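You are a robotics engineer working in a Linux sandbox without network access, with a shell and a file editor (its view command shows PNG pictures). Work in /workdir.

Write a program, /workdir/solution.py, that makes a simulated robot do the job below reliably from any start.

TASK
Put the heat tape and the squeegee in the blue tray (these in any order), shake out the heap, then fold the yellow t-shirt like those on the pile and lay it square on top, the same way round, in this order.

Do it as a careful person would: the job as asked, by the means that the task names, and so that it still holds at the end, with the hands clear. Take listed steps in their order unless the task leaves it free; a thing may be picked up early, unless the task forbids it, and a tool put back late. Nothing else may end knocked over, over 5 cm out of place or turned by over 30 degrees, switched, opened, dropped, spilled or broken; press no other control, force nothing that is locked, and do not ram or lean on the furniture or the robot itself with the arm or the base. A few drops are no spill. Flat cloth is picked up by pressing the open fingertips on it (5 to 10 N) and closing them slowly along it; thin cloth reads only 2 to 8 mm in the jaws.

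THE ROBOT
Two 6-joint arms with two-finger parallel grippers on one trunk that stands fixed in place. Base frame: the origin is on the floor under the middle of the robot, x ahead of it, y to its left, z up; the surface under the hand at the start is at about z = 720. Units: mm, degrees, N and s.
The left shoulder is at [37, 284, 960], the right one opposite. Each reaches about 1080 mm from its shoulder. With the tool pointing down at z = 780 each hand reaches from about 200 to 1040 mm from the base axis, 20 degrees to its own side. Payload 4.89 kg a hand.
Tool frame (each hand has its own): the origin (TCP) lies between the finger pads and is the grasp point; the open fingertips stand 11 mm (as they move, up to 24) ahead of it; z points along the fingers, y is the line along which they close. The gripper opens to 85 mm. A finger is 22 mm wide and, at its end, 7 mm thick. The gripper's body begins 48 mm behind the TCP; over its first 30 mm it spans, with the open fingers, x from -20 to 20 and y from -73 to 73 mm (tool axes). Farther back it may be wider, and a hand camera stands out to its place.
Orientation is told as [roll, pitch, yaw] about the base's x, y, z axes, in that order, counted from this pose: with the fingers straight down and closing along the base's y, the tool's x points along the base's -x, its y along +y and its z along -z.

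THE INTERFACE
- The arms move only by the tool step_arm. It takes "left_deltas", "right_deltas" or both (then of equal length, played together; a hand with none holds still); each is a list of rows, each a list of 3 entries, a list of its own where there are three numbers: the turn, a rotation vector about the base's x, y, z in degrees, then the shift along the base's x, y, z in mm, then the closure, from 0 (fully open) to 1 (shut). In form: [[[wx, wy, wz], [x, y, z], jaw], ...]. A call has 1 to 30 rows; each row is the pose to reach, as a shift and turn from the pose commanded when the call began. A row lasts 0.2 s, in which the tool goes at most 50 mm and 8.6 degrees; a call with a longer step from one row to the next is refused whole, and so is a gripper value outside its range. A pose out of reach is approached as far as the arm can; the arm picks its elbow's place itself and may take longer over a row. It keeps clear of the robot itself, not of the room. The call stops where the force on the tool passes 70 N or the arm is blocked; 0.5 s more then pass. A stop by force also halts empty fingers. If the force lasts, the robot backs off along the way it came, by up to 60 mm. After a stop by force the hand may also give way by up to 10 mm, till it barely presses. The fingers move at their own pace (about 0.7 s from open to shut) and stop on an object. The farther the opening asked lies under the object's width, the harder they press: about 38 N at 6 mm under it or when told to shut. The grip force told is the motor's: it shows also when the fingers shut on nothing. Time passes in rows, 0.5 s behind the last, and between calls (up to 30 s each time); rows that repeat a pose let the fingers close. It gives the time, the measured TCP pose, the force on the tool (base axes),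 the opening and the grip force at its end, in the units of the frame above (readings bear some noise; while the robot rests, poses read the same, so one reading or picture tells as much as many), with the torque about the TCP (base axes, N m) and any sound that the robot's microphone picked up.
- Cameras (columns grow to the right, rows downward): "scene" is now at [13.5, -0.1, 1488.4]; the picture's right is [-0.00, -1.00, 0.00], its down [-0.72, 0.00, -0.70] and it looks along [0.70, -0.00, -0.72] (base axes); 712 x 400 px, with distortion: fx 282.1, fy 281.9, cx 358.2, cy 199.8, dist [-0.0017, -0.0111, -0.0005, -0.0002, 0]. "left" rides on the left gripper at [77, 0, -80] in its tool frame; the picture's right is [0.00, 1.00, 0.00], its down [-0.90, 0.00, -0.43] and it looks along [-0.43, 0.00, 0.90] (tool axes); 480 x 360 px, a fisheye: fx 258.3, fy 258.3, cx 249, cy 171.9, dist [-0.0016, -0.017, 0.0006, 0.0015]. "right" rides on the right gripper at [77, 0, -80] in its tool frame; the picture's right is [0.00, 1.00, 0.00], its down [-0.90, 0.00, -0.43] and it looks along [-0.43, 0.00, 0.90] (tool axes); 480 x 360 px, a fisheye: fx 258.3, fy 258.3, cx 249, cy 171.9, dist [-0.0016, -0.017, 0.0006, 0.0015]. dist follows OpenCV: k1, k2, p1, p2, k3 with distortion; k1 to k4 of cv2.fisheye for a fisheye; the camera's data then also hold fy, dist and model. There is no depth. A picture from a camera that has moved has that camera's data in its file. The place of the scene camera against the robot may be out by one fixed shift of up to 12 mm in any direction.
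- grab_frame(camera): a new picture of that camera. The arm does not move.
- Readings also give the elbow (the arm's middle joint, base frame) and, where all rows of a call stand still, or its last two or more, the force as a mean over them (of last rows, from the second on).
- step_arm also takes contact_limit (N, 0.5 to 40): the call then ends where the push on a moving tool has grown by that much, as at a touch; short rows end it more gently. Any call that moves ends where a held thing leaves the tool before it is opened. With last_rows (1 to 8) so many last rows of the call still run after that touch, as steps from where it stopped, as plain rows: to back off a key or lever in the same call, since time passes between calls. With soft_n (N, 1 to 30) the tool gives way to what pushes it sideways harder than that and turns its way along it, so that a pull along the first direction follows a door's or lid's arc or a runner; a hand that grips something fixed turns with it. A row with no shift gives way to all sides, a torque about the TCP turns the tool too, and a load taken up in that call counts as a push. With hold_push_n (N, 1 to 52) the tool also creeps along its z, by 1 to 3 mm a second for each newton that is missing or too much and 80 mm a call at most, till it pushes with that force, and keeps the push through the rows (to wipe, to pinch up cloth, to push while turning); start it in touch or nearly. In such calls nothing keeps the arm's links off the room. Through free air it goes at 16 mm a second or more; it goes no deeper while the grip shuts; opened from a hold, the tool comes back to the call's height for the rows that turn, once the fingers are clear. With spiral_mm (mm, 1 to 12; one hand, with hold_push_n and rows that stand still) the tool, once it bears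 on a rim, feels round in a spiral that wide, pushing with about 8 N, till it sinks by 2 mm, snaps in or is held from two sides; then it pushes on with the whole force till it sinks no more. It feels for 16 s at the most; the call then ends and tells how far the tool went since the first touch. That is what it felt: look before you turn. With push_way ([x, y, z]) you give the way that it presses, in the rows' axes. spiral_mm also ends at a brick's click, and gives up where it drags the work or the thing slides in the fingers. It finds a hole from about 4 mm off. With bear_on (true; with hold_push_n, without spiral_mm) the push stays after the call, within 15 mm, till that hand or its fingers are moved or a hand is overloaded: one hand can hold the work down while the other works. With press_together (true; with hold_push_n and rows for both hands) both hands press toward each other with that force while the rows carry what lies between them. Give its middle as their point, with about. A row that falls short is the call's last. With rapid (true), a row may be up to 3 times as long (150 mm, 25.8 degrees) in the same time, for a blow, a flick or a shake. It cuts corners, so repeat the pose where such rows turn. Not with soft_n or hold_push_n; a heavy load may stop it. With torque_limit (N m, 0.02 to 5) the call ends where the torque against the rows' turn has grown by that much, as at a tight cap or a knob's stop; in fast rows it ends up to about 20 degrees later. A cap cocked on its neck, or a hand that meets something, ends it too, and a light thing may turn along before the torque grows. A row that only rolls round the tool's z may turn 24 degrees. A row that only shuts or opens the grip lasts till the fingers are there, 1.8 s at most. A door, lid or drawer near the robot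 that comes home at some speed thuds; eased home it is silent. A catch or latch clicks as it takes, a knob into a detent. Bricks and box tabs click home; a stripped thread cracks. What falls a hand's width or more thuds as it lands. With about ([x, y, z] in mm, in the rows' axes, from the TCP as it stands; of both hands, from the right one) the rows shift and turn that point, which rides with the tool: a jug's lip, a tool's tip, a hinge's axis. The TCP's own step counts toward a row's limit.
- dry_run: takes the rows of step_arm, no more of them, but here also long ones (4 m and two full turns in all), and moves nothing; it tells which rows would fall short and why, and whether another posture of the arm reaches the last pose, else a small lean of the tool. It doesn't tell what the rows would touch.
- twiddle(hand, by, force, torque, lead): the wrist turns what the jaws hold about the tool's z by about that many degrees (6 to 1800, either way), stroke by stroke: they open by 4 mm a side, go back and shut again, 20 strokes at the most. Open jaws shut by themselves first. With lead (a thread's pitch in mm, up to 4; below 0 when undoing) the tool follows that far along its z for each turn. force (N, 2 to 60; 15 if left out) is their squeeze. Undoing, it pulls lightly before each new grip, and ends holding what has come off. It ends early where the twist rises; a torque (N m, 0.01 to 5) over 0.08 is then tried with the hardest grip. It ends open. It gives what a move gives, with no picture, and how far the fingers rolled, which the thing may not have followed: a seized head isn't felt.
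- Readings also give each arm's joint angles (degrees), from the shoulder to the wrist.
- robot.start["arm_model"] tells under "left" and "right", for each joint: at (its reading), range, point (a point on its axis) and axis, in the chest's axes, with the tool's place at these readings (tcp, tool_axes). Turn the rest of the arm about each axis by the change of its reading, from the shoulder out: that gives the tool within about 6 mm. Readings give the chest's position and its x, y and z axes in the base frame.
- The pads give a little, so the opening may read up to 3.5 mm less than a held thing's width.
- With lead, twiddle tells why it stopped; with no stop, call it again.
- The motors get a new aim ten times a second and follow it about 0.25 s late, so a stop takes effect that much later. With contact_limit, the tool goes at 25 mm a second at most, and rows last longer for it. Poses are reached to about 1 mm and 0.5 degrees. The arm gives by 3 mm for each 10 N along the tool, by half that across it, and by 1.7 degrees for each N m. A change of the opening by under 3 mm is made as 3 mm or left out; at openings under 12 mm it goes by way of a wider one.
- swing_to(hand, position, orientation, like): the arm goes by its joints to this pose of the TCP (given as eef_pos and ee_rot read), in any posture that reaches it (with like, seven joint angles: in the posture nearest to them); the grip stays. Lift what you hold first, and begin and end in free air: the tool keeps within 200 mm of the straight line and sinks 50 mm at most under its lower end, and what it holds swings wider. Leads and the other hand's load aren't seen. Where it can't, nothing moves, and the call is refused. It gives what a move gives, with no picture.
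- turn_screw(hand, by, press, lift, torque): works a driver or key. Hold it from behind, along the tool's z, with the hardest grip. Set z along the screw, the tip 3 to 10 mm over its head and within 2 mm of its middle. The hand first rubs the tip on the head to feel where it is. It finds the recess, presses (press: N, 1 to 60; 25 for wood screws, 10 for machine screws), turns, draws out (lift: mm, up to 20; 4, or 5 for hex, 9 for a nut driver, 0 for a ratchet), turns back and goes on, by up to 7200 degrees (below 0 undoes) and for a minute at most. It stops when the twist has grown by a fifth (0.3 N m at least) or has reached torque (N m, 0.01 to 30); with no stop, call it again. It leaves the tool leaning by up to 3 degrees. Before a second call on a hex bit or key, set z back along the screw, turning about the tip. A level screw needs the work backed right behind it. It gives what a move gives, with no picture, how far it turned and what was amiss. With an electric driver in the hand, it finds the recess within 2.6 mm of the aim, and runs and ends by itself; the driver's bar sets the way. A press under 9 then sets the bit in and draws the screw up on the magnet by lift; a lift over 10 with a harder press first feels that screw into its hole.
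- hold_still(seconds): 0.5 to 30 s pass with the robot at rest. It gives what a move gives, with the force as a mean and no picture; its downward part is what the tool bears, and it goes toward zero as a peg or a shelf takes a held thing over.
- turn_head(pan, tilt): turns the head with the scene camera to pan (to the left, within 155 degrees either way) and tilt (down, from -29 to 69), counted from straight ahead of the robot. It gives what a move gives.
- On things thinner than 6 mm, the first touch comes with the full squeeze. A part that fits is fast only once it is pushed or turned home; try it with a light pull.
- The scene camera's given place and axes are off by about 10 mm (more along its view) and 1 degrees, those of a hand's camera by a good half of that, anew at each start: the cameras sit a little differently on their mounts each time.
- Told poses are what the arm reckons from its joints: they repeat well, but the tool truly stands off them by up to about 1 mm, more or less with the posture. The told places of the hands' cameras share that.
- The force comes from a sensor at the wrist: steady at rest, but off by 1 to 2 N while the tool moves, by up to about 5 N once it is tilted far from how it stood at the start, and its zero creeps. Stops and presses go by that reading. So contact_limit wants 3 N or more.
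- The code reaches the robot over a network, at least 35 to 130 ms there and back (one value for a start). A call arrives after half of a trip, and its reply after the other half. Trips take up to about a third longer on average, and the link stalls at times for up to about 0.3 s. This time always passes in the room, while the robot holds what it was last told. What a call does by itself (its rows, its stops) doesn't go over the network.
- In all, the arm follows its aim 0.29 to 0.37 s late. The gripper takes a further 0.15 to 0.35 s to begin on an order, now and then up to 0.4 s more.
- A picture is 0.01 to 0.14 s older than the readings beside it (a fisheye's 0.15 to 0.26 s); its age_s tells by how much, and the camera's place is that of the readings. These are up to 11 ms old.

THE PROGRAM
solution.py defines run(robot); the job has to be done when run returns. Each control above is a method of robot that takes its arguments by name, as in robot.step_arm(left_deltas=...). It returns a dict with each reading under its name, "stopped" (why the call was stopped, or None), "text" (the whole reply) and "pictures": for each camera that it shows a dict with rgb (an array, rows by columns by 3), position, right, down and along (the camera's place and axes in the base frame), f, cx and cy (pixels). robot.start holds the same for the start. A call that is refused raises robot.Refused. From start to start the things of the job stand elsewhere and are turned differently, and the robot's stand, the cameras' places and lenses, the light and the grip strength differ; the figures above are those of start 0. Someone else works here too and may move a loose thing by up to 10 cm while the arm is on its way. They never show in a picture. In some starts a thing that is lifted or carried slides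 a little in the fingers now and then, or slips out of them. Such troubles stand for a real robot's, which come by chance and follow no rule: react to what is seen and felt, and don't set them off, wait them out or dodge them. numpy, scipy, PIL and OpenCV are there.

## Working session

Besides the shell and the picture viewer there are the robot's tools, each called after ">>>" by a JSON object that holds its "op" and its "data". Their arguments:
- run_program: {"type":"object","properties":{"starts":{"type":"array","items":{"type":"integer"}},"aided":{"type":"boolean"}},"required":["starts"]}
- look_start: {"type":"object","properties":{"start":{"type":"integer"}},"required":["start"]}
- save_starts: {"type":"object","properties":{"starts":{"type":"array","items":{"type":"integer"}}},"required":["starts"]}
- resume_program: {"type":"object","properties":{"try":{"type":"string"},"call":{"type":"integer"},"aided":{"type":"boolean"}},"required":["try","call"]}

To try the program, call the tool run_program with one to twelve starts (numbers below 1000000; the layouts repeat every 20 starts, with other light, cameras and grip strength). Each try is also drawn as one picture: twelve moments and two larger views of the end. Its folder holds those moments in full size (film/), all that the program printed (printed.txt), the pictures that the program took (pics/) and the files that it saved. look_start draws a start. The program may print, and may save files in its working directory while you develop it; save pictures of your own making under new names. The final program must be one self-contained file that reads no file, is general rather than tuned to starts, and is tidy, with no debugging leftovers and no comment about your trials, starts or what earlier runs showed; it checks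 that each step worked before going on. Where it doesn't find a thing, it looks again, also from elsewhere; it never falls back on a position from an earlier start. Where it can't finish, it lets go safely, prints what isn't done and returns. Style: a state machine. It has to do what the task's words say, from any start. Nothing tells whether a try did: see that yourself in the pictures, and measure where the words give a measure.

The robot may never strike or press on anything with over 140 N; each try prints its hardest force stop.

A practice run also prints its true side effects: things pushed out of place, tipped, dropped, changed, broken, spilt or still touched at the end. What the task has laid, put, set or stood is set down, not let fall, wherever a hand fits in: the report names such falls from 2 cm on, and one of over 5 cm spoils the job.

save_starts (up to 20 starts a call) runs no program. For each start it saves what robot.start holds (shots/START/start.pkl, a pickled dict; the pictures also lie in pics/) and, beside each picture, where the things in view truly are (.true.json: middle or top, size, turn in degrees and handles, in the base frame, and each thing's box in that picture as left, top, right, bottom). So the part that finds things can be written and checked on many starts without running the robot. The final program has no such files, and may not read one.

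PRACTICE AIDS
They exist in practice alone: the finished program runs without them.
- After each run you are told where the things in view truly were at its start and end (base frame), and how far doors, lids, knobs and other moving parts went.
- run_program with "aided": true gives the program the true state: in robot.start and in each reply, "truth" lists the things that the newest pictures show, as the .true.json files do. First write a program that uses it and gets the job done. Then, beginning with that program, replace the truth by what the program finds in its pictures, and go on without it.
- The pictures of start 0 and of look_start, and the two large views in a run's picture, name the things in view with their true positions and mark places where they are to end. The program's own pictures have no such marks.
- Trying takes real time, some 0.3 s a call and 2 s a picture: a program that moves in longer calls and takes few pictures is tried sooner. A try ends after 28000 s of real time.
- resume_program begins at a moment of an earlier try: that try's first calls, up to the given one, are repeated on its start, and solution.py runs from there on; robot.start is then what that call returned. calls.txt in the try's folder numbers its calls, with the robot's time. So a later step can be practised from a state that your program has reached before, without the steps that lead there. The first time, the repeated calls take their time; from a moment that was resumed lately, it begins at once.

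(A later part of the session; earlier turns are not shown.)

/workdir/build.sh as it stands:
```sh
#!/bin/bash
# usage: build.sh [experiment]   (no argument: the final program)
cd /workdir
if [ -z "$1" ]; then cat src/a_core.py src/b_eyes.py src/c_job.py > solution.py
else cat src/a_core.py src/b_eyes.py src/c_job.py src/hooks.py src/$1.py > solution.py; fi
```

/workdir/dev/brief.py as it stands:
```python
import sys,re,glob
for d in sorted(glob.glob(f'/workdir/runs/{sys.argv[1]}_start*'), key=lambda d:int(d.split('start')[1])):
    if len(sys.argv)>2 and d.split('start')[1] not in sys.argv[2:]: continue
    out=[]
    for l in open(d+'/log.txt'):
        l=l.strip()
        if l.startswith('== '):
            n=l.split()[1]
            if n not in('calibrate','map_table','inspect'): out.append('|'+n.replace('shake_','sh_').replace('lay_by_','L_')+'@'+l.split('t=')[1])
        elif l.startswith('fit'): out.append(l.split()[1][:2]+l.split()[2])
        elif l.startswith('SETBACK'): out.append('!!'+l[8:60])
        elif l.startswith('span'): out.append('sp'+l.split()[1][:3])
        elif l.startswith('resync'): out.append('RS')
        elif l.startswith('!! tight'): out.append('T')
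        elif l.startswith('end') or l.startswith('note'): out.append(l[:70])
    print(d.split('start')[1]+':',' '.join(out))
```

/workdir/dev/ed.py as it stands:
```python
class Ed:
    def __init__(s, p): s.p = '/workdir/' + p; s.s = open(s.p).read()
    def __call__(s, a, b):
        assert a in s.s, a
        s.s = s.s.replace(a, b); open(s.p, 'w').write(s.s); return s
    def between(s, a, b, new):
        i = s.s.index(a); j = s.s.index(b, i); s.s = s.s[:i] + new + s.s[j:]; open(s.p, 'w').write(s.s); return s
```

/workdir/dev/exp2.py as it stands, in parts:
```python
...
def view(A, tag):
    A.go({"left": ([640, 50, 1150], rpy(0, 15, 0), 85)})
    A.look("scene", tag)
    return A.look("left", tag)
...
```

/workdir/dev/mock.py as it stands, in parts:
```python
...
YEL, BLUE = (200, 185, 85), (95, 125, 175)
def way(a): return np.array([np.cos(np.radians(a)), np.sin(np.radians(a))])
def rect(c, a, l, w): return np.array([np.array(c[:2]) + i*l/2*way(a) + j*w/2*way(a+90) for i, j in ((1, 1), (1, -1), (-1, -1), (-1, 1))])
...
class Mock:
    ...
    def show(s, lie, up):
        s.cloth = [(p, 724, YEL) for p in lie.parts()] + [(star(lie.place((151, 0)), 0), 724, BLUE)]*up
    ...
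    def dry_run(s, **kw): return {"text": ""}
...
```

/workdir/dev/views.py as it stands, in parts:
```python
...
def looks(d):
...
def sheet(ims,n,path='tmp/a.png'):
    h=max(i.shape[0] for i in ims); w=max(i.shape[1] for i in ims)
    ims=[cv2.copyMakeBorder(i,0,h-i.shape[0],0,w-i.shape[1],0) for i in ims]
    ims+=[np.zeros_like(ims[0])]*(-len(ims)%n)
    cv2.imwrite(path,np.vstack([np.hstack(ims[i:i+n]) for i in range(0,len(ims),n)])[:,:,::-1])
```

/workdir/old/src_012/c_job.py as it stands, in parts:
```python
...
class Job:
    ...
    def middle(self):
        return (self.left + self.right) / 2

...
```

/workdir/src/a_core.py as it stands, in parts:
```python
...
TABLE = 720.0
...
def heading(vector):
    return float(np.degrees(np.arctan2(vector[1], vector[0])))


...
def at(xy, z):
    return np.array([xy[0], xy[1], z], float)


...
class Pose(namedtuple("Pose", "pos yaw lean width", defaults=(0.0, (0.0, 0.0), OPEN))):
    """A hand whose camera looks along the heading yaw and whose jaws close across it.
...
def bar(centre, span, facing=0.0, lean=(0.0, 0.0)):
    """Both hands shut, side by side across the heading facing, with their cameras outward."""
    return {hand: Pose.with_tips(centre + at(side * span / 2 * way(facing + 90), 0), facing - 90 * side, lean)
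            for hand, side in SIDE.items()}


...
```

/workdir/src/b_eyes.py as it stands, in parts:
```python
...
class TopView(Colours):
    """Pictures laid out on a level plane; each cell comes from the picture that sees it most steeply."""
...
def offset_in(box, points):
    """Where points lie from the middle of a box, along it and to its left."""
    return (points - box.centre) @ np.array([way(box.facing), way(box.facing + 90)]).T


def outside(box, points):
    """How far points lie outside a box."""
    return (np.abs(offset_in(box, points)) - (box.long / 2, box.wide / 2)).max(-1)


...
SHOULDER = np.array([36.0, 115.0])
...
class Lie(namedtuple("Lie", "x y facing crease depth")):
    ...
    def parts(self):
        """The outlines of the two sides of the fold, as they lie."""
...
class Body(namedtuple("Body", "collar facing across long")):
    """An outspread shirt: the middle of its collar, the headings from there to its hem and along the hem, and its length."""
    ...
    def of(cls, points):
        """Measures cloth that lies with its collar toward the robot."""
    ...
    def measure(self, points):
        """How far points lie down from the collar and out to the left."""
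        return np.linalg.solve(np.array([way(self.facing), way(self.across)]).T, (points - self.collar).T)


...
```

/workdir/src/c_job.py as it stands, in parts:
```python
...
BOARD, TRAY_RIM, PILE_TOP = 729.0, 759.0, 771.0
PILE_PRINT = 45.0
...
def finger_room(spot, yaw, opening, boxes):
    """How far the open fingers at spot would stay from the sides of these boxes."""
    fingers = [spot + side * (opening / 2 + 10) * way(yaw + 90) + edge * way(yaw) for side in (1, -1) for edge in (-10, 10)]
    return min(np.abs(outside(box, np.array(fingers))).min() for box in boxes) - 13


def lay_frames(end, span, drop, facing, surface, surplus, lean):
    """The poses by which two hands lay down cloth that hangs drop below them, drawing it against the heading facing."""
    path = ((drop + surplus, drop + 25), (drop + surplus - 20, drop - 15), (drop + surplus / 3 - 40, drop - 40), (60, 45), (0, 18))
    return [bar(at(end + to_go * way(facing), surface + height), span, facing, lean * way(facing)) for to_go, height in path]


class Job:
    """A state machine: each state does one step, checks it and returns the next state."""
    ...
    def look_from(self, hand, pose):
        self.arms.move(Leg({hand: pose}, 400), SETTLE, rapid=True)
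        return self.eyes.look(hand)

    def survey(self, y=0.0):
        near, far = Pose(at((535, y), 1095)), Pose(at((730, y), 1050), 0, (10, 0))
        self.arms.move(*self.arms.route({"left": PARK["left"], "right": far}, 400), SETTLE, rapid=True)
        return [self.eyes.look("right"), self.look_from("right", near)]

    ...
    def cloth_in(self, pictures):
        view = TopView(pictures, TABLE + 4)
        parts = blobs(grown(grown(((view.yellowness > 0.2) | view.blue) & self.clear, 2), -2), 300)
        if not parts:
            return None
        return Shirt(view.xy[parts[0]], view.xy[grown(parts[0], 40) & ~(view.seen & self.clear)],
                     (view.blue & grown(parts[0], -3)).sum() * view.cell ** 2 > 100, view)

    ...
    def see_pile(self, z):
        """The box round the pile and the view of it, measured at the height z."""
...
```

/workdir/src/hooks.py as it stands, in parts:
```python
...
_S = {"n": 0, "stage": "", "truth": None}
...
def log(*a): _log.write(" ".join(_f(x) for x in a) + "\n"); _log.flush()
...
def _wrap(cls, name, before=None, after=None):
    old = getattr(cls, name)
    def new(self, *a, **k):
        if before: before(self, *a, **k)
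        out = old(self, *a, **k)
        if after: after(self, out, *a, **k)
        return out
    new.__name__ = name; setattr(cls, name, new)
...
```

```bash
cd /workdir && cat > /tmp/e2.py <<'EOF'
import sys; sys.path.insert(0,'/workdir/dev')
from ed import Ed
b=Ed('src/b_eyes.py')
b.between('        x, y = points.T\n','    @property\n    def shear','''        x, y = points.T
        marks = np.percentile(y[(x > x.max() - 120) & (x < x.max() - 70)], np.linspace(8, 92, 22))
        across = heading((theilslopes([x[np.abs(y - mark) < 3].max() for mark in marks], marks)[0], 1.0))
        down = points @ way(across - 90)
        collar, waist = points[down < down.min() + 30].mean(0), points[(down > down.max() - 70) & (down < down.max() - 25)].mean(0)
        body = cls(collar, heading(waist - collar), across, None)
        top = body.measure(points)[0].min()
        return body._replace(collar=body.place(top, 0), long=body.hem(points) - top)

    def hem(self, points):
        """How far down the cloth reaches about its middle."""
        down, out = self.measure(points)
        return np.median([down[np.abs(out - mark) < 3].max(initial=0) for mark in range(-70, 71, 10)])

''')
c=Ed('src/c_job.py')
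c('''        down, out = body.measure(self.shirt.points)
        hem = np.median([down[np.abs(out - mark) < 3].max(initial=0) for mark in range(-70, 71, 10)])
''','''        top, hem = body.measure(self.shirt.points)[0].min(), body.hem(self.shirt.points)
''')
c('body.place(down.min() + 14 + bite.depth','body.place(top + 14 + bite.depth')
c('''        self.resume = self.inspect
        if self.cloth_in(self.survey(self.middle)):
            return self.inspect
        self.resume = self.check_stack
        _, points, stars = self.see_pile(PILE_TOP + 14)
        print_at = self.pile._replace(centre=self.pile.centre - PILE_PRINT * way(self.pile.facing), long=46, wide=36)
        if outside(self.pile, points).max() < 16 and any(outside(print_at, star) < 0 for star in stars):
            self.to_do.clear()
            return None
''','''        if self.cloth_in(self.survey(self.middle)):
            return self.inspect
        star = self.see_print()
        _, points = self.see_pile(PILE_TOP + 14)
        place = self.pile._replace(centre=self.pile.centre - PILE_PRINT * way(self.pile.facing), long=46, wide=36)
        if star is not None and star[2] > self.star[2] + 6 and outside(place, star[:2]) < 0 and outside(self.pile, points).max() < 16:
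            self.to_do.clear()
            return None
''')
c('return box, view.xy[parts[0]], view.stars()','return box, view.xy[parts[0]]')
c('self.pile, _, _ =','self.pile, _ =')
c('"""The box round the pile and the view of it, measured at the height z."""','"""The box round the pile and the points that it covers, measured at the height z."""')
c('''    # ------------------------------------------------------------ handling rigid things
''','''    def see_print(self):
        """Where the print on top of the pile is, from two views of it; None if it does not show."""
        sightings = []
        for aside in (100, -100):
            picture = self.look_from("right", Pose(self.star + (30, aside, 300)))
            stars = TopView([picture], PILE_TOP, self.star[:2], (130, 130), 1.0).stars()
            if not stars:
                return None
            sightings.append((picture["position"], at(stars[0], PILE_TOP) - picture["position"]))
        (first, ray), (second, other) = sightings
        return first + ray * np.linalg.lstsq(np.array([ray, -other]).T, second - first, rcond=None)[0][0]

    # ------------------------------------------------------------ handling rigid things
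''')
h=Ed('src/hooks.py')
h('inspect shake_heap shake_by_corner','inspect take_heap shake_and_pass spread_sleeves take_off shake_by_corner')
h('log("   pile", out[0], out[2], [','log("   pile", out[0], "out", outside(self.pile or out[0], out[1]).max(), [')
h('''        r = s.r.dry_run(**kw); _S["n"] += 1
''','''        try: r = s.r.dry_run(**kw); _S["n"] += 1
        except s.Refused as e: log("   dry REFUSED", str(e)[:200]); raise
''')
h('_Setback_init =','''_wrap(Job, "see_print", None, lambda self, out: log("   print", out, "was", self.star, "off", None if out is None else offset_in(self.pile, out[:2]) + (PILE_PRINT, 0)))
_wrap(Job, "make_room", None, lambda self, out, sq, tray: log("   room", finger_room(sq.centre, sq.facing, 56, (tray, self.pile)), out))
def _smooth(self, out, misfit):
    b = Body.of(self.shirt.points); o = b.measure(self.shirt.points)[1]
    log("note", "%s:%d/%d,sh%.1f,L%d" % ("SMOOTH" if out else "rough", o.max(), -o.min(), b.shear, b.long))
_wrap(Job, "is_smooth", None, _smooth)
_wrap(Job, "for_hand", lambda self, hand, point: hand == "left" and point is SHOULDER and _S.get("face") != _S["n"] and (_S.update(face=_S["n"]), log("   face", self.face_up, self.shirt.print_up)))
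_Setback_init =''')
m=Ed('dev/mock.py')
m('if name == "inspect" and last in ("lay_by_ends", "lay_by_shoulders", "lay_by_hem"):','if name == "spread_sleeves" or name == "inspect" and last in ("lay_by_ends",):')
m('("shake_heap", "lay_by_ends")','("shake_and_pass", "lay_by_ends")')
m('elif name == "stack": s.after = []','elif name == "stack": s.after = [(rect(job.pile.centre, job.pile.facing, 224, 184), 790, YEL), (star(job.star[:2], 0), 790, BLUE)]')
m('(star(c-35*way(a), a), 771, BLUE)','(star(c-45*way(a), a), 771, BLUE)')
EOF
python3 /tmp/e2.py
cat > src/x4.py <<'EOF'
class Enough(Exception): pass
def setup(job, sid, spy):
    k = {"n": sid % 2, "forced": 0, "off": sid in (2, 7)}
    old_frames, old_inspect, old_check = Job.shoulder_frames, Job.inspect, Job.check_stack
    def shoulder_frames(self, end, span, drop):
        k["n"] += 1; log("note", "AB"[k["n"] % 2])
        if k["n"] % 2 == 0: return old_frames(self, end, span, drop)
        return lay_frames(end - (0, 15), span, drop, 0, TABLE, 90, 35)[:-1] + [bar(at(end + (35, -45), TABLE + 32), span, 0, (35, 0)),
            bar(at(end + (18, 12), TABLE + 22), span, 0, (35, 0)), bar(at(end + (0, -18), TABLE + 18), span - 60, 0, (35, 0))]
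    def inspect(self):
        nxt = old_inspect(self); t = self.arms.reading["time_s"]
        if nxt.__name__ in ("take_heap", "shake_by_corner") and t > 420 or k["off"] == "done" or t > 560: raise Enough
        if nxt.__name__ == "fold_side" and not k["forced"] and t < 330 and abs(k["n"] - sid % 2) < 2:
            k["forced"] = 1; return self.lay_by_shoulders
        return nxt
    def check_stack(self):
        nxt = old_check(self); log("note", "GOOD" if not self.to_do else "BAD")
        if nxt is None and k["off"]: nxt = self.take_off
        if nxt and nxt.__name__ == "take_off": k["off"] = "done"
        return nxt
    inspect.__name__ = "inspect"
    Job.shoulder_frames, Job.inspect, Job.check_stack = shoulder_frames, inspect, check_stack
EOF
./build.sh x4 && G='tight|SETB|Error|nods|note|==|print|room|line ' python3 dev/mock.py 0,CH,SH,flat,flat 12,SH2,flat,flat
```

```text
== calibrate t=0
== stow t=26
== stow t=51
   room 5.8 False
== stow t=82
== map_table t=99
== inspect t=103
== take_heap t=106
== shake_and_pass t=110
== lay_by_ends t=128
== inspect t=159
== shake_by_corner t=163
== lay_by_ends t=171
== inspect t=203
== lay_by_shoulders t=206
note B
== spread_sleeves t=229
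== inspect t=243
note SMOOTH:238/239,sh0.1,L444
== lay_by_shoulders t=246
note A
== spread_sleeves t=267
== inspect t=282
note SMOOTH:238/239,sh0.1,L444
== fold_side t=285
   nods fold_side {'left': 8, 'right': 16}
== fold_side t=302
   nods fold_side {'left': 16, 'right': 16}
== fold_half t=323
   nods fold_half {'left': 0, 'right': 16}
== stack t=340
== check_stack t=360
note BAD
== inspect t=364
== take_heap t=368
== shake_and_pass t=373
== lay_by_ends t=392
== inspect t=423
note SMOOTH:238/239,sh0.1,L444
== fold_side t=427
   nods fold_side {'left': 8, 'right': 16}
== fold_side t=444
   nods fold_side {'left': 16, 'right': 16}
== fold_half t=465
   nods fold_half {'left': 0, 'right': 16}
== stack t=482
== check_stack t=502
note BAD
== inspect t=506
  File "/workdir/solution.py", line 1308, in run
  File "/workdir/solution.py", line 689, in work
  File "/workdir/solution.py", line 1323, in inspect
    if nxt.__name__ in ("take_heap", "shake_by_corner") and t > 420 or k["off"] == "done" or t > 560: raise Enough
== calibrate t=0
== stow t=26
== stow t=50
   room 6.1 False
== stow t=82
== map_table t=99
== inspect t=103
== take_heap t=106
== shake_and_pass t=110
== lay_by_ends t=128
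== inspect t=159
== lay_by_shoulders t=162
note B
== spread_sleeves t=186
== inspect t=200
note SMOOTH:238/240,sh0.0,L443
== lay_by_shoulders t=204
note A
== spread_sleeves t=225
== inspect t=239
note SMOOTH:238/240,sh0.0,L443
== fold_side t=243
   nods fold_side {'left': 8, 'right': 16}
== fold_side t=260
   nods fold_side {'left': 16, 'right': 16}
== fold_half t=280
   nods fold_half {'left': 0, 'right': 16}
== stack t=298
   nods stack {'left': 8, 'right': 0}
== check_stack t=318
note BAD
== inspect t=322
== take_heap t=325
== shake_and_pass t=331
== lay_by_ends t=350
== inspect t=381
note SMOOTH:238/240,sh0.0,L443
== fold_side t=385
   nods fold_side {'left': 8, 'right': 16}
== fold_side t=402
   nods fold_side {'left': 16, 'right': 16}
== fold_half t=423
   nods fold_half {'left': 0, 'right': 16}
== stack t=440
   nods stack {'left': 8, 'right': 0}
== check_stack t=460
note BAD
== inspect t=465
  File "/workdir/solution.py", line 1308, in run
  File "/workdir/solution.py", line 689, in work
  File "/workdir/solution.py", line 1323, in inspect
    if nxt.__name__ in ("take_heap", "shake_by_corner") and t > 420 or k["off"] == "done" or t > 560: raise Enough
<run_path>.Enough
start 0 ok 510 s 297 calls
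<run_path>.Enough
start 12 ok 468 s 278 calls
```

```bash
cd /workdir && cat > /tmp/e3.py <<'EOF'
import sys; sys.path.insert(0,'/workdir/dev')
from ed import Ed
c=Ed('src/c_job.py')
c('''        if self.cloth_in(self.survey(self.middle)):
            return self.inspect
        star''','''        left_behind = self.cloth_in(self.survey(self.middle))
        if left_behind and left_behind.points[:, 1].mean() > self.middle - HALF_ROOM:
            return self.inspect
        star''')
c('max(initial=y - 380) + 278','max(initial=y - 380) + HALF_ROOM')
c('PILE_PRINT = 45.0\n','PILE_PRINT = 45.0\nHALF_ROOM = 278.0\n')
EOF
python3 /tmp/e3.py; ./build.sh x4 && G='tight|SETB|Error|note|check|take|print|room|line ' python3 dev/mock.py 2,SH,flat,flat 13,SH2,flat,flat
```

```text
   room 6.0 False
== take_heap t=106
note B
note SMOOTH:238/239,sh0.1,L443
note A
note SMOOTH:238/239,sh0.1,L443
== check_stack t=316
   print [526.2, -342.0, 789.4] was [526.1, -341.8, 771.2] off [0.1, -0.1]
note GOOD
== take_off t=325
note SMOOTH:238/239,sh0.1,L443
  File "/workdir/solution.py", line 1310, in run
  File "/workdir/solution.py", line 690, in work
  File "/workdir/solution.py", line 1325, in inspect
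    if nxt.__name__ in ("take_heap", "shake_by_corner") and t > 420 or k["off"] == "done" or t > 560: raise Enough
   room 6.2 False
== take_heap t=107
note A
note SMOOTH:239/239,sh0.2,L443
note B
note SMOOTH:239/239,sh0.2,L443
== check_stack t=318
   print [552.0, -373.2, 790.7] was [551.9, -373.3, 771.1] off [0.1, 0.1]
note GOOD
<run_path>.Enough
start 2 ok 391 s 241 calls
Done.
start 13 ok 338 s 219 calls
```

>>> {"op": "run_program", "data": {"starts": [0,1,2,3,4,7,8,11,12,14,15,17], "aided": true}}

```text
start 0: the program ran to its end; ended at 462 s after 389 calls; force stops 0; side effects: none; picture: runs/015_start0/film.png
truly, at the start (base frame, mm): heat tape middle [756.0, -330.0, 739.0], turned -102.0 degrees; tee tray top [842.0, -410.0, 733.0], turned -102.0 degrees; squeegee middle [734.0, -438.0, 740.0], turned -102.0 degrees; yellow t-shirt middle [630.0, 46.0, 748.0], its own corners (two of the hem, then the upper outer ends) [[565.0, 59.0, 722.0], [601.0, -25.0, 722.0], [634.0, -50.0, 721.0], [579.0, 125.0, 721.0]], the middle of its top edge [731.0, 33.0, 722.0], 20% lying open; folded yellow t-shirt middle [570.0, -355.0, 760.0], turned -101.0 degrees; folded yellow t-shirt middle [568.0, -356.0, 739.0], turned -103.0 degrees; shirt board middle [666.0, -373.0, 724.0], turned -102.0 degrees; napkin middle [701.0, 403.0, 738.0], its own corners [[625.0, 484.0, 725.0], [630.0, 325.0, 724.0], [775.0, 314.0, 734.0], [774.0, 483.0, 725.0]], 36% lying open; white bin middle [702.0, 405.0, 740.0], turned -90.0 degrees; blue tray middle [842.0, -410.0, 744.0], turned -102.0 degrees
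truly, at the end (base frame, mm): heat tape middle [848.0, -377.0, 743.0], turned -102.0 degrees; tee tray top [842.0, -410.0, 733.0], turned -102.0 degrees; squeegee middle [835.0, -447.0, 744.0], turned -102.0 degrees; yellow t-shirt middle [630.0, 46.0, 748.0], its own corners (two of the hem, then the upper outer ends) [[565.0, 59.0, 722.0], [601.0, -25.0, 722.0], [634.0, -50.0, 721.0], [579.0, 125.0, 721.0]], the middle of its top edge [731.0, 33.0, 722.0], 20% lying open; folded yellow t-shirt middle [570.0, -355.0, 760.0], turned -101.0 degrees; folded yellow t-shirt middle [568.0, -356.0, 739.0], turned -103.0 degrees; shirt board middle [666.0, -373.0, 724.0], turned -102.0 degrees; napkin middle [701.0, 403.0, 738.0], its own corners [[625.0, 484.0, 725.0], [630.0, 325.0, 724.0], [775.0, 314.0, 734.0], [774.0, 483.0, 725.0]], 36% lying open; white bin middle [702.0, 405.0, 740.0], turned -90.0 degrees
Setback: the arms were stopped: stopped in row 9 (right hand): the held thing left the tool; the commanded pose is now the measured one.
Setback: the squeegee is not in view.
Setback: the squeegee is not in view.
Setback: the squeegee is not in view.
Setback: the squeegee is not in view.
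Setback: the squeegee is not in view.
Setback: the squeegee is not in view.
Setback: the squeegee is not in view.
Not done: stowing the heat tape and the squeegee; folding the t-shirt and laying it on the pile.

start 1: the program ran to its end; ended at 675 s after 347 calls; force stops 0; side effects: none; picture: runs/015_start1/film.png
truly, at the start (base frame, mm): heat tape middle [777.0, -285.0, 739.0], turned -94.0 degrees; tee tray top [873.0, -351.0, 733.0], turned -94.0 degrees; squeegee middle [770.0, -395.0, 740.0], turned -94.0 degrees; yellow t-shirt middle [635.0, 52.0, 748.0], its own corners (two of the hem, then the upper outer ends) [[596.0, 105.0, 722.0], [565.0, 18.0, 722.0], [573.0, -22.0, 721.0], [650.0, 144.0, 721.0]], the middle of its top edge [701.0, -25.0, 722.0], 20% lying open; folded yellow t-shirt middle [596.0, -337.0, 760.0], turned -92.0 degrees; folded yellow t-shirt middle [595.0, -336.0, 739.0], turned -95.0 degrees; shirt board middle [694.0, -340.0, 724.0], turned -94.0 degrees; napkin middle [701.0, 403.0, 738.0], its own corners [[625.0, 484.0, 725.0], [630.0, 325.0, 724.0], [775.0, 314.0, 734.0], [774.0, 483.0, 725.0]], 36% lying open; white bin middle [702.0, 405.0, 740.0], turned -90.0 degrees; blue tray middle [873.0, -351.0, 744.0], turned -94.0 degrees
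truly, at the end (base frame, mm): heat tape middle [875.0, -318.0, 743.0], turned -94.0 degrees; tee tray top [873.0, -351.0, 733.0], turned -94.0 degrees; squeegee middle [871.0, -389.0, 744.0], turned -94.0 degrees; yellow t-shirt middle [491.0, 31.0, 733.0], its own corners (two of the hem, then the upper outer ends) [[459.0, 296.0, 741.0], [639.0, 164.0, 722.0], [467.0, -153.0, 725.0], [490.0, -17.0, 743.0]], the middle of its top edge [460.0, -152.0, 721.0], 42% lying open; napkin middle [701.0, 403.0, 738.0], its own corners [[625.0, 484.0, 725.0], [630.0, 325.0, 724.0], [775.0, 314.0, 734.0], [774.0, 483.0, 725.0]], 36% lying open; white bin middle [702.0, 405.0, 740.0], turned -90.0 degrees
<run_path>.Enough

start 2: the program ran to its end; ended at 447 s after 260 calls; force stops 0; side effects: none; picture: runs/015_start2/film.png
truly, at the start (base frame, mm): heat tape middle [747.0, -279.0, 739.0], turned -90.0 degrees; tee tray top [847.0, -340.0, 733.0], turned -90.0 degrees; squeegee middle [747.0, -389.0, 740.0], turned -90.0 degrees; yellow t-shirt middle [641.0, 54.0, 748.0], its own corners (two of the hem, then the upper outer ends) [[642.0, 119.0, 722.0], [566.0, 68.0, 722.0], [548.0, 32.0, 721.0], [709.0, 118.0, 721.0]], the middle of its top edge [647.0, -48.0, 722.0], 20% lying open; folded yellow t-shirt middle [570.0, -341.0, 760.0], turned -89.0 degrees; folded yellow t-shirt middle [568.0, -338.0, 739.0], turned -92.0 degrees; shirt board middle [667.0, -339.0, 724.0], turned -90.0 degrees; napkin middle [702.0, 403.0, 738.0], its own corners [[626.0, 484.0, 725.0], [630.0, 325.0, 724.0], [775.0, 313.0, 734.0], [775.0, 483.0, 725.0]], 36% lying open; white bin middle [702.0, 405.0, 740.0], turned -90.0 degrees; blue tray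 middle [847.0, -340.0, 744.0], turned -90.0 degrees
truly, at the end (base frame, mm): heat tape middle [845.0, -306.0, 743.0], turned -90.0 degrees; tee tray top [847.0, -340.0, 733.0], turned -90.0 degrees; squeegee middle [847.0, -377.0, 744.0], turned -90.0 degrees; yellow t-shirt middle [607.0, 37.0, 725.0], its own corners (two of the hem, then the upper outer ends) [[835.0, 161.0, 724.0], [798.0, -143.0, 734.0], [535.0, -31.0, 738.0], [561.0, 195.0, 728.0]], the middle of its top edge [425.0, 66.0, 728.0], 83% lying open; napkin middle [702.0, 403.0, 738.0], its own corners [[626.0, 484.0, 725.0], [630.0, 325.0, 724.0], [775.0, 313.0, 734.0], [775.0, 483.0, 725.0]], 36% lying open; white bin middle [702.0, 405.0, 740.0], turned -90.0 degrees
<run_path>.Enough

start 3: the program ran to its end; ended at 491 s after 304 calls; force stops 0; side effects: none; picture: runs/015_start3/film.png
truly, at the start (base frame, mm): heat tape middle [745.0, -290.0, 739.0], turned -90.0 degrees; tee tray top [845.0, -349.0, 733.0], turned -90.0 degrees; squeegee middle [745.0, -400.0, 740.0], turned -90.0 degrees; yellow t-shirt middle [648.0, 50.0, 748.0], its own corners (two of the hem, then the upper outer ends) [[690.0, 100.0, 722.0], [599.0, 110.0, 722.0], [562.0, 94.0, 721.0], [741.0, 57.0, 721.0]], the middle of its top edge [587.0, -31.0, 722.0], 21% lying open; folded yellow t-shirt middle [568.0, -353.0, 760.0], turned -89.0 degrees; folded yellow t-shirt middle [566.0, -350.0, 739.0], turned -91.0 degrees; shirt board middle [665.0, -350.0, 724.0], turned -90.0 degrees; napkin middle [701.0, 403.0, 738.0], its own corners [[625.0, 484.0, 725.0], [630.0, 325.0, 724.0], [775.0, 314.0, 734.0], [774.0, 483.0, 725.0]], 36% lying open; white bin middle [702.0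, 405.0, 740.0], turned -90.0 degrees; blue tray middle [845.0, -349.0, 744.0], turned -90.0 degrees
truly, at the end (base frame, mm): heat tape middle [849.0, -316.0, 743.0], turned -135.0 degrees; tee tray top [845.0, -349.0, 733.0], turned -90.0 degrees; squeegee middle [847.0, -388.0, 744.0], turned -90.0 degrees; yellow t-shirt middle [549.0, -353.0, 785.0], its own corners (two of the hem, then the upper outer ends) [[654.0, -316.0, 781.0], [643.0, -376.0, 776.0], [567.0, -382.0, 780.0], [510.0, -300.0, 787.0]], the middle of its top edge [666.0, -340.0, 772.0], 25% lying open; folded yellow t-shirt middle [568.0, -353.0, 760.0], turned -89.0 degrees; folded yellow t-shirt middle [566.0, -350.0, 739.0], turned -91.0 degrees; shirt board middle [665.0, -350.0, 724.0], turned -90.0 degrees; napkin middle [701.0, 403.0, 738.0], its own corners [[625.0, 484.0, 725.0], [630.0, 325.0, 724.0], [775.0, 314.0, 734.0], [774.0, 483.0, 725.0]], 36% lying open; white bin middle [702.0, 405.0, 740.0], turned -90.0 degrees
Setback: the heat tape is not between the fingers.
Done.

start 4: the program ran to its end; ended at 395 s after 347 calls; force stops 0; side effects: none; picture: runs/015_start4/film.png
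truly, at the start (base frame, mm): heat tape middle [745.0, -280.0, 739.0], turned -89.0 degrees; tee tray top [846.0, -338.0, 733.0], turned -89.0 degrees; squeegee middle [747.0, -390.0, 740.0], turned -89.0 degrees; yellow t-shirt middle [649.0, 49.0, 748.0], its own corners (two of the hem, then the upper outer ends) [[698.0, 92.0, 722.0], [609.0, 115.0, 722.0], [570.0, 104.0, 721.0], [742.0, 41.0, 721.0]], the middle of its top edge [577.0, -23.0, 722.0], 21% lying open; napkin middle [702.0, 403.0, 738.0], its own corners [[626.0, 484.0, 725.0], [630.0, 325.0, 724.0], [775.0, 313.0, 734.0], [775.0, 483.0, 725.0]], 36% lying open; white bin middle [702.0, 405.0, 740.0], turned -90.0 degrees; folded yellow t-shirt middle [569.0, -346.0, 760.0], turned -88.0 degrees; folded yellow t-shirt middle [568.0, -342.0, 739.0], turned -90.0 degrees
truly, at the end (base frame, mm): heat tape middle [850.0, -306.0, 743.0], turned -90.0 degrees; tee tray top [846.0, -338.0, 733.0], turned -89.0 degrees; squeegee middle [747.0, -390.0, 740.0], turned -89.0 degrees; yellow t-shirt middle [649.0, 49.0, 748.0], its own corners (two of the hem, then the upper outer ends) [[698.0, 92.0, 722.0], [609.0, 115.0, 722.0], [570.0, 104.0, 721.0], [742.0, 41.0, 721.0]], the middle of its top edge [577.0, -23.0, 722.0], 21% lying open; folded yellow t-shirt middle [569.0, -346.0, 760.0], turned -88.0 degrees; folded yellow t-shirt middle [568.0, -342.0, 739.0], turned -90.0 degrees; napkin middle [702.0, 403.0, 738.0], its own corners [[626.0, 484.0, 725.0], [630.0, 325.0, 724.0], [775.0, 313.0, 734.0], [775.0, 483.0, 725.0]], 36% lying open; shirt board middle [666.0, -341.0, 724.0], turned -89.0 degrees; white bin middle [702.0, 405.0, 740.0], turned -90.0 degrees
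Setback: the heat tape is not in view.
Setback: the heat tape is not in view.
Setback: the heat tape is not in view.
Setback: the heat tape is not in view.
Setback: the heat tape is not in view.
Setback: the heat tape is not in view.
Setback: the heat tape is not in view.
Setback: the heat tape is not in view.
Not done: stowing the heat tape and the squeegee; folding the t-shirt and laying it on the pile.

start 7: the program ran to its end; ended at 684 s after 365 calls; force stops 0; side effects: none; picture: runs/015_start7/film.png
truly, at the start (base frame, mm): heat tape middle [786.0, -288.0, 739.0], turned -90.0 degrees; tee tray top [886.0, -348.0, 733.0], turned -90.0 degrees; squeegee middle [786.0, -398.0, 740.0], turned -90.0 degrees; yellow t-shirt middle [647.0, 35.0, 748.0], its own corners (two of the hem, then the upper outer ends) [[696.0, -10.0, 722.0], [708.0, 81.0, 722.0], [693.0, 119.0, 721.0], [650.0, -59.0, 721.0]], the middle of its top edge [567.0, 98.0, 722.0], 20% lying open; folded yellow t-shirt middle [609.0, -351.0, 760.0], turned -89.0 degrees; folded yellow t-shirt middle [608.0, -348.0, 739.0], turned -91.0 degrees; shirt board middle [706.0, -348.0, 724.0], turned -90.0 degrees; napkin middle [702.0, 403.0, 738.0], its own corners [[626.0, 484.0, 725.0], [630.0, 325.0, 724.0], [775.0, 313.0, 734.0], [775.0, 483.0, 725.0]], 36% lying open; blue tray middle [886.0, -348.0, 744.0], turned -90.0 degrees; white bin middle [702.0, 405.0, 740.0], turned -90.0 degrees
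truly, at the end (base frame, mm): heat tape middle [885.0, -315.0, 743.0], turned -90.0 degrees; tee tray top [886.0, -348.0, 733.0], turned -90.0 degrees; squeegee middle [887.0, -386.0, 744.0], turned -90.0 degrees; yellow t-shirt middle [520.0, 45.0, 728.0], its own corners (two of the hem, then the upper outer ends) [[597.0, 132.0, 722.0], [458.0, 294.0, 723.0], [691.0, 154.0, 728.0], [494.0, -195.0, 724.0]], the middle of its top edge [613.0, -92.0, 722.0], 57% lying open; napkin middle [702.0, 403.0, 738.0], its own corners [[626.0, 484.0, 725.0], [630.0, 325.0, 724.0], [775.0, 313.0, 734.0], [775.0, 483.0, 725.0]], 36% lying open; white bin middle [702.0, 405.0, 740.0], turned -90.0 degrees
Setback: the arms were stopped: stopped in row 14 (right hand): the held thing left the tool; the commanded pose is now the measured one.
<run_path>.Enough

start 8: the program ran to its end; ended at 505 s after 306 calls; force stops 0; side effects: none; picture: runs/015_start8/film.png
truly, at the start (base frame, mm): heat tape middle [774.0, -336.0, 739.0], turned -96.0 degrees; tee tray top [867.0, -406.0, 733.0], turned -96.0 degrees; squeegee middle [762.0, -445.0, 740.0], turned -96.0 degrees; yellow t-shirt middle [648.0, 36.0, 748.0], its own corners (two of the hem, then the upper outer ends) [[704.0, 1.0, 722.0], [700.0, 93.0, 722.0], [679.0, 127.0, 721.0], [668.0, -55.0, 721.0]], the middle of its top edge [559.0, 84.0, 722.0], 21% lying open; folded yellow t-shirt middle [591.0, -379.0, 760.0], turned -95.0 degrees; folded yellow t-shirt middle [589.0, -381.0, 739.0], turned -98.0 degrees; shirt board middle [688.0, -387.0, 724.0], turned -96.0 degrees; blue tray middle [867.0, -406.0, 744.0], turned -96.0 degrees
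truly, at the end (base frame, mm): heat tape middle [875.0, -374.0, 743.0], turned -141.0 degrees; tee tray top [867.0, -406.0, 733.0], turned -96.0 degrees; squeegee middle [864.0, -445.0, 744.0], turned -96.0 degrees; yellow t-shirt middle [580.0, -376.0, 785.0], its own corners (two of the hem, then the upper outer ends) [[675.0, -353.0, 779.0], [668.0, -416.0, 777.0], [588.0, -394.0, 776.0], [601.0, -322.0, 800.0]], the middle of its top edge [698.0, -387.0, 772.0], 26% lying open; folded yellow t-shirt middle [591.0, -379.0, 760.0], turned -95.0 degrees; folded yellow t-shirt middle [589.0, -381.0, 739.0], turned -98.0 degrees; napkin middle [702.0, 403.0, 738.0], its own corners [[626.0, 484.0, 725.0], [630.0, 325.0, 724.0], [775.0, 313.0, 734.0], [775.0, 483.0, 725.0]], 36% lying open; shirt board middle [688.0, -387.0, 724.0], turned -96.0 degrees; white bin middle [702.0, 405.0, 740.0], turned -90.0 degrees
Setback: the heat tape is not between the fingers.
Done.

start 11: the program ran to its end; ended at 498 s after 278 calls; force stops 0; side effects: none; picture: runs/015_start11/film.png
truly, at the start (base frame, mm): heat tape middle [785.0, -331.0, 739.0], turned -93.0 degrees; tee tray top [882.0, -397.0, 733.0], turned -93.0 degrees; squeegee middle [779.0, -441.0, 740.0], turned -93.0 degrees; yellow t-shirt middle [630.0, 39.0, 748.0], its own corners (two of the hem, then the upper outer ends) [[571.0, 9.0, 722.0], [652.0, -35.0, 722.0], [692.0, -34.0, 721.0], [542.0, 69.0, 721.0]], the middle of its top edge [717.0, 91.0, 722.0], 20% lying open; folded yellow t-shirt middle [605.0, -383.0, 760.0], turned -92.0 degrees; folded yellow t-shirt middle [603.0, -382.0, 739.0], turned -95.0 degrees; shirt board middle [702.0, -386.0, 724.0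], turned -93.0 degrees; blue tray middle [882.0, -397.0, 744.0], turned -93.0 degrees; napkin middle [702.0, 403.0, 738.0], its own corners [[626.0, 484.0, 725.0], [630.0, 325.0, 724.0], [775.0, 313.0, 734.0], [775.0, 483.0, 725.0]], 36% lying open; white bin middle [702.0, 405.0, 740.0], turned -90.0 degrees
truly, at the end (base frame, mm): heat tape middle [884.0, -363.0, 743.0], turned -93.0 degrees; tee tray top [882.0, -397.0, 733.0], turned -93.0 degrees; squeegee middle [879.0, -434.0, 744.0], turned -93.0 degrees; yellow t-shirt middle [532.0, 4.0, 736.0], its own corners (two of the hem, then the upper outer ends) [[430.0, 32.0, 724.0], [425.0, -25.0, 726.0], [512.0, 5.0, 750.0], [542.0, -24.0, 734.0]], the middle of its top edge [431.0, 6.0, 724.0], 24% lying open; napkin middle [702.0, 403.0, 738.0], its own corners [[626.0, 484.0, 725.0], [630.0, 325.0, 724.0], [775.0, 313.0, 734.0], [775.0, 483.0, 725.0]], 36% lying open; white bin middle [702.0, 405.0, 740.0], turned -90.0 degrees
Setback: the folded shirt measures 206 by 186 mm.
<run_path>.Enough

start 12: the program ran to its end; ended at 477 s after 288 calls; force stops 0; side effects: none; picture: runs/015_start12/film.png
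truly, at the start (base frame, mm): heat tape middle [767.0, -351.0, 739.0], turned -105.0 degrees; tee tray top [848.0, -434.0, 733.0], turned -105.0 degrees; squeegee middle [738.0, -457.0, 740.0], turned -105.0 degrees; yellow t-shirt middle [641.0, -18.0, 748.0], its own corners (two of the hem, then the upper outer ends) [[651.0, -82.0, 722.0], [718.0, -19.0, 722.0], [729.0, 20.0, 721.0], [585.0, -93.0, 721.0]], the middle of its top edge [617.0, 81.0, 722.0], 20% lying open; folded yellow t-shirt middle [579.0, -366.0, 760.0], turned -104.0 degrees; folded yellow t-shirt middle [577.0, -365.0, 739.0], turned -106.0 degrees; shirt board middle [674.0, -388.0, 724.0], turned -105.0 degrees; napkin middle [701.0, 353.0, 738.0], its own corners [[625.0, 434.0, 725.0], [630.0, 275.0, 724.0], [775.0, 264.0, 734.0], [774.0, 433.0, 725.0]], 36% lying open; white bin middle [702.0, 355.0, 740.0], turned -90.0 degrees; blue tray middle [848.0, -434.0, 744.0], turned -105.0 degrees
truly, at the end (base frame, mm): heat tape middle [857.0, -403.0, 743.0], turned -60.0 degrees; tee tray top [848.0, -434.0, 733.0], turned -105.0 degrees; squeegee middle [839.0, -471.0, 744.0], turned -104.0 degrees; yellow t-shirt middle [570.0, -367.0, 783.0], its own corners (two of the hem, then the upper outer ends) [[668.0, -353.0, 781.0], [639.0, -441.0, 778.0], [618.0, -316.0, 787.0], [594.0, -428.0, 784.0]], the middle of its top edge [682.0, -389.0, 772.0], 27% lying open; folded yellow t-shirt middle [579.0, -366.0, 760.0], turned -104.0 degrees; folded yellow t-shirt middle [577.0, -365.0, 739.0], turned -106.0 degrees; shirt board middle [674.0, -388.0, 724.0], turned -105.0 degrees; napkin middle [701.0, 353.0, 738.0], its own corners [[625.0, 434.0, 725.0], [630.0, 275.0, 724.0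], [775.0, 264.0, 734.0], [774.0, 433.0, 725.0]], 36% lying open; white bin middle [702.0, 355.0, 740.0], turned -90.0 degrees
Setback: something is in the way of the fingers at the heat tape.
Setback: something is in the way of the fingers at the heat tape.
Done.

start 14: the program ran to its end; ended at 570 s after 301 calls; force stops 0; side effects: none; picture: runs/015_start14/film.png
truly, at the start (base frame, mm): heat tape middle [777.0, -320.0, 739.0], turned -97.0 degrees; tee tray top [869.0, -392.0, 733.0], turned -97.0 degrees; squeegee middle [763.0, -429.0, 740.0], turned -97.0 degrees; yellow t-shirt middle [632.0, 35.0, 748.0], its own corners (two of the hem, then the upper outer ends) [[590.0, -15.0, 722.0], [681.0, -24.0, 722.0], [718.0, -8.0, 721.0], [539.0, 29.0, 721.0]], the middle of its top edge [693.0, 117.0, 722.0], 20% lying open; folded yellow t-shirt middle [593.0, -361.0, 760.0], turned -96.0 degrees; folded yellow t-shirt middle [592.0, -363.0, 739.0], turned -98.0 degrees; shirt board middle [690.0, -370.0, 724.0], turned -97.0 degrees; blue tray middle [869.0, -392.0, 744.0], turned -97.0 degrees; napkin middle [702.0, 403.0, 738.0], its own corners [[626.0, 484.0, 725.0], [630.0, 325.0, 724.0], [775.0, 313.0, 734.0], [775.0, 483.0, 725.0]], 36% lying open; white bin middle [702.0, 405.0, 740.0], turned -90.0 degrees
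truly, at the end (base frame, mm): heat tape middle [872.0, -359.0, 743.0], turned -97.0 degrees; tee tray top [869.0, -392.0, 733.0], turned -97.0 degrees; squeegee middle [865.0, -429.0, 744.0], turned -97.0 degrees; yellow t-shirt middle [619.0, 76.0, 725.0], its own corners (two of the hem, then the upper outer ends) [[833.0, 241.0, 726.0], [832.0, -61.0, 733.0], [524.0, -141.0, 721.0], [538.0, 228.0, 721.0]], the middle of its top edge [444.0, 68.0, 727.0], 87% lying open; napkin middle [702.0, 403.0, 738.0], its own corners [[626.0, 484.0, 725.0], [630.0, 325.0, 724.0], [775.0, 313.0, 734.0], [775.0, 483.0, 725.0]], 36% lying open; white bin middle [702.0, 405.0, 740.0], turned -90.0 degrees
<run_path>.Enough

start 15: the program ran to its end; ended at 630 s after 345 calls; force stops 0; side effects: none; picture: runs/015_start15/film.png
truly, at the start (base frame, mm): heat tape middle [741.0, -287.0, 739.0], turned -92.0 degrees; tee tray top [839.0, -350.0, 733.0], turned -92.0 degrees; squeegee middle [738.0, -397.0, 740.0], turned -92.0 degrees; yellow t-shirt middle [631.0, 49.0, 748.0], its own corners (two of the hem, then the upper outer ends) [[572.0, 78.0, 722.0], [585.0, -13.0, 722.0], [610.0, -45.0, 721.0], [602.0, 137.0, 721.0]], the middle of its top edge [725.0, 10.0, 722.0], 20% lying open; folded yellow t-shirt middle [562.0, -345.0, 760.0], turned -91.0 degrees; folded yellow t-shirt middle [560.0, -343.0, 739.0], turned -93.0 degrees; shirt board middle [659.0, -345.0, 724.0], turned -92.0 degrees; napkin middle [701.0, 403.0, 738.0], its own corners [[625.0, 484.0, 725.0], [630.0, 325.0, 724.0], [775.0, 314.0, 734.0], [774.0, 483.0, 725.0]], 36% lying open; white bin middle [702.0, 405.0, 740.0], turned -90.0 degrees; blue tray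 middle [839.0, -350.0, 744.0], turned -92.0 degrees
truly, at the end (base frame, mm): heat tape middle [839.0, -316.0, 743.0], turned -92.0 degrees; tee tray top [839.0, -350.0, 733.0], turned -92.0 degrees; squeegee middle [832.0, -390.0, 744.0], turned -93.0 degrees; yellow t-shirt middle [500.0, 22.0, 729.0], its own corners (two of the hem, then the upper outer ends) [[658.0, 138.0, 722.0], [438.0, 288.0, 722.0], [617.0, 49.0, 721.0], [546.0, -193.0, 723.0]], the middle of its top edge [467.0, -156.0, 721.0], 49% lying open; napkin middle [701.0, 403.0, 738.0], its own corners [[625.0, 484.0, 725.0], [630.0, 325.0, 724.0], [775.0, 314.0, 734.0], [774.0, 483.0, 725.0]], 36% lying open; white bin middle [702.0, 405.0, 740.0], turned -90.0 degrees
Setback: the arms were stopped: stopped in row 11 (right hand): the held thing left the tool; the commanded pose is now the measured one.
<run_path>.Enough

start 17: the program ran to its end; ended at 450 s after 253 calls; force stops 0; side effects: none; picture: runs/015_start17/film.png
truly, at the start (base frame, mm): heat tape middle [775.0, -341.0, 739.0], turned -97.0 degrees; tee tray top [867.0, -413.0, 733.0], turned -97.0 degrees; squeegee middle [761.0, -450.0, 740.0], turned -97.0 degrees; yellow t-shirt middle [647.0, 51.0, 748.0], its own corners (two of the hem, then the upper outer ends) [[683.0, 106.0, 722.0], [591.0, 104.0, 722.0], [556.0, 83.0, 721.0], [738.0, 69.0, 721.0]], the middle of its top edge [597.0, -38.0, 722.0], 20% lying open; folded yellow t-shirt middle [592.0, -381.0, 760.0], turned -96.0 degrees; folded yellow t-shirt middle [590.0, -383.0, 739.0], turned -99.0 degrees; shirt board middle [688.0, -391.0, 724.0], turned -97.0 degrees; blue tray middle [867.0, -413.0, 744.0], turned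 -97.0 degrees; napkin middle [702.0, 403.0, 738.0], its own corners [[626.0, 484.0, 725.0], [630.0, 325.0, 724.0], [775.0, 313.0, 734.0], [775.0, 483.0, 725.0]], 36% lying open; white bin middle [702.0, 405.0, 740.0], turned -90.0 degrees
truly, at the end (base frame, mm): heat tape middle [870.0, -381.0, 743.0], turned -97.0 degrees; tee tray top [867.0, -413.0, 733.0], turned -97.0 degrees; squeegee middle [864.0, -451.0, 744.0], turned -97.0 degrees; yellow t-shirt middle [491.0, 7.0, 731.0], its own corners (two of the hem, then the upper outer ends) [[651.0, -2.0, 725.0], [472.0, -178.0, 736.0], [460.0, -213.0, 743.0], [469.0, 277.0, 727.0]], the middle of its top edge [531.0, 32.0, 730.0], 44% lying open; napkin middle [702.0, 403.0, 738.0], its own corners [[626.0, 484.0, 725.0], [630.0, 325.0, 724.0], [775.0, 313.0, 734.0], [775.0, 483.0, 725.0]], 36% lying open; white bin middle [702.0, 405.0, 740.0], turned -90.0 degrees
<run_path>.Enough
```

```bash
cd /workdir; python3 dev/brief.py 015 | sed 's/|stow@[0-9]* //g; s/|recover@[0-9]* //g; s/|sh_and_pass@[0-9]* //g; s/|take_heap/|heap/g;s/|spread_sleeves@[0-9]* //g; s/note //g' | cut -c1-1000; cd dev; python3 - <<'EOF'
from lib import *
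ims=[]
for s,name,z in ((0,'squeegee',745),(4,'heat tape',740)):
    d=f'/workdir/runs/015_start{s}'; L=[o for o in looks(d) if o[3]]
    for o in L[-4:]:
        ims.append(cv2.imread(o[3])[:,:,::-1].copy())
sheet(ims,4,'/workdir/tmp/a.png')
EOF
```

```text
0: !!the arms were stopped: stopped in row 9 (right hand) !!the squeegee is not in view !!the squeegee is not in view !!the squeegee is not in view !!the squeegee is not in view !!the squeegee is not in view !!the squeegee is not in view !!the squeegee is not in view end 462.0
1: |heap@129 |L_ends@165 sp508 fl2.82 fo0.13 |sh_by_corner@206 |L_ends@219 sp516 fl3.21 fo0.22 |sh_by_corner@262 |L_ends@279 sp529 fl1.70 fo0.16 |L_shoulders@321 A fl0.24 rough:237/228,sh0.9,L403 |L_shoulders@371 B fl0.38 rough:225/193,sh1.4,L399 |L_shoulders@420 A fl0.35 rough:232/189,sh-0.3,L401 |fold_side@470 |fold_side@492 |fold_half@515 |stack@543 |check_stack@572 BAD |take_off@583 |L_ends@633 sp433 fl4.87 fo0.35 end 674.5
2: |heap@125 |L_ends@162 sp494 fl2.55 fo0.16 |sh_by_corner@198 |L_ends@210 sp521 fl2.16 fo0.16 |sh_by_corner@250 |L_ends@261 sp529 fl1.31 fo0.09 |L_shoulders@298 B fl0.41 rough:202/203,sh-1.2,L413 |L_shoulders@348 A fl0.60 fo0.28 |L_shoulders@397 B fl0.54 fo0.29 end 446.9
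3: !!the heat tape is not between the fingers |heap@155 |L_ends@186 sp529 fl2.08 fo0.16 |L_shoulders@222 A fl0.39 rough:197/196,sh0.8,L417 |L_shoulders@271 B fl0.36 rough:192/195,sh-0.2,L420 |L_shoulders@319 A fl0.37 rough:202/201,sh0.1,L415 |fold_side@367 |fold_side@388 |fold_half@412 |stack@441 |check_stack@468 GOOD end 490.9
4: !!the heat tape is not in view !!the heat tape is not in view !!the heat tape is not in view !!the heat tape is not in view !!the heat tape is not in view !!the heat tape is not in view !!the heat tape is not in view !!the heat tape is not in view end 395.3
7: |heap@129 |L_ends@164 !!the arms were stopped: stopped in row 14 (right hand |L_ends@192 sp518 fl1.80 fo0.16 |L_shoulders@231 A fl0.33 rough:202/256,sh2.8,L412 |L_shoulders@279 B fl0.39 rough:200/215,sh0.4,L410 |L_shoulders@329 A fl0.52 fo0.24 |sh_by_corner@380 |L_ends@394 sp495 fl2.64 fo0.24 |L_shoulders@438 B fl0.22 rough:210/261,sh-1.0,L418 |fold_side@490 |fold_side@513 |fold_half@537 |stack@566 |check_stack@592 BAD |take_off@603 |L_ends@641 sp483 fl2.49 fo0.13 end 683.6
8: !!the heat tape is not between the fingers |heap@163 |L_ends@194 sp526 fl2.18 fo0.21 |L_shoulders@236 B fl0.42 rough:197/235,sh2.3,L401 |L_shoulders@287 A fl0.51 fo0.27 |L_shoulders@335 B fl0.40 rough:177/207,sh-2.1,L420 |fold_side@386 |fold_side@406 |fold_half@427 |stack@457 |check_stack@482 GOOD end 504.9
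11: |heap@132 |L_ends@168 sp434 fl4.28 fo0.57 |sh_by_corner@208 |L_ends@223 sp410 fl0.66 fo0.21 |L_shoulders@262 A fl0.28 rough:242/215,sh-1.8,L411 |L_shoulders@313 B fl0.27 rough:238/202,sh1.0,L412 |L_shoulders@362 A fl0.25 rough:237/213,sh1.0,L415 |fold_side@410 |fold_side@432 |fold_half@453 !!the folded shirt measures 206 by 186 mm end 498.2
12: !!something is in the way of the fingers at the heat t !!something is in the way of the fingers at the heat t |heap@178 |L_ends@210 sp478 fl1.50 fo0.10 |sh_by_corner@251 |L_ends@262 sp507 fl2.04 fo0.09 |L_shoulders@304 B fl0.13 SMOOTH:233/236,sh-1.1,L424 |fold_side@354 |fold_side@376 |fold_half@400 |stack@429 |check_stack@455 GOOD end 477.1
14: |heap@127 |L_ends@161 sp460 fl2.20 fo0.18 |sh_by_corner@198 |L_ends@208 sp447 fl9.82 fo2.56 |sh_by_corner@250 |L_ends@266 sp382 fl4.33 fo0.56 |sh_by_corner@308 |L_ends@322 sp475 fl5.74 fo0.83 |sh_by_corner@361 |L_ends@370 sp452 fl1.67 fo0.16 |sh_by_corner@418 |L_ends@432 sp529 fl1.55 fo0.19 |L_shoulders@469 B fl0.42 rough:193/246,sh-0.6,L397 |L_shoulders@520 A fl0.31 rough:197/244,sh0.0,L410 end 570.1
15: !!the arms were stopped: stopped in row 11 (right hand |heap@138 |L_ends@174 sp488 fl2.99 fo0.10 |sh_by_corner@218 |L_ends@232 sp529 fl1.64 fo0.09 |L_shoulders@272 A fl0.24 rough:224/233,sh0.5,L412 |L_shoulders@324 B fl0.46 fo0.20 |L_shoulders@378 A fl0.38 rough:214/219,sh0.8,L402 |fold_side@426 |fold_side@449 |fold_half@475 |stack@504 |check_stack@531 BAD |take_off@543 |L_ends@587 sp477 fl3.43 fo0.23 end 630.2
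17: |heap@127 |L_ends@159 sp529 fl1.88 fo0.12 |L_shoulders@196 A fl0.35 rough:198/248,sh0.2,L410 |L_shoulders@246 B fl0.38 rough:201/200,sh-1.5,L414 |L_shoulders@293 A fl0.46 fo0.28 |sh_by_corner@341 |L_ends@355 sp512 fl3.41 fo0.39 |sh_by_corner@398 |L_ends@407 sp495 fl4.03 fo0.78 end 449.8
```

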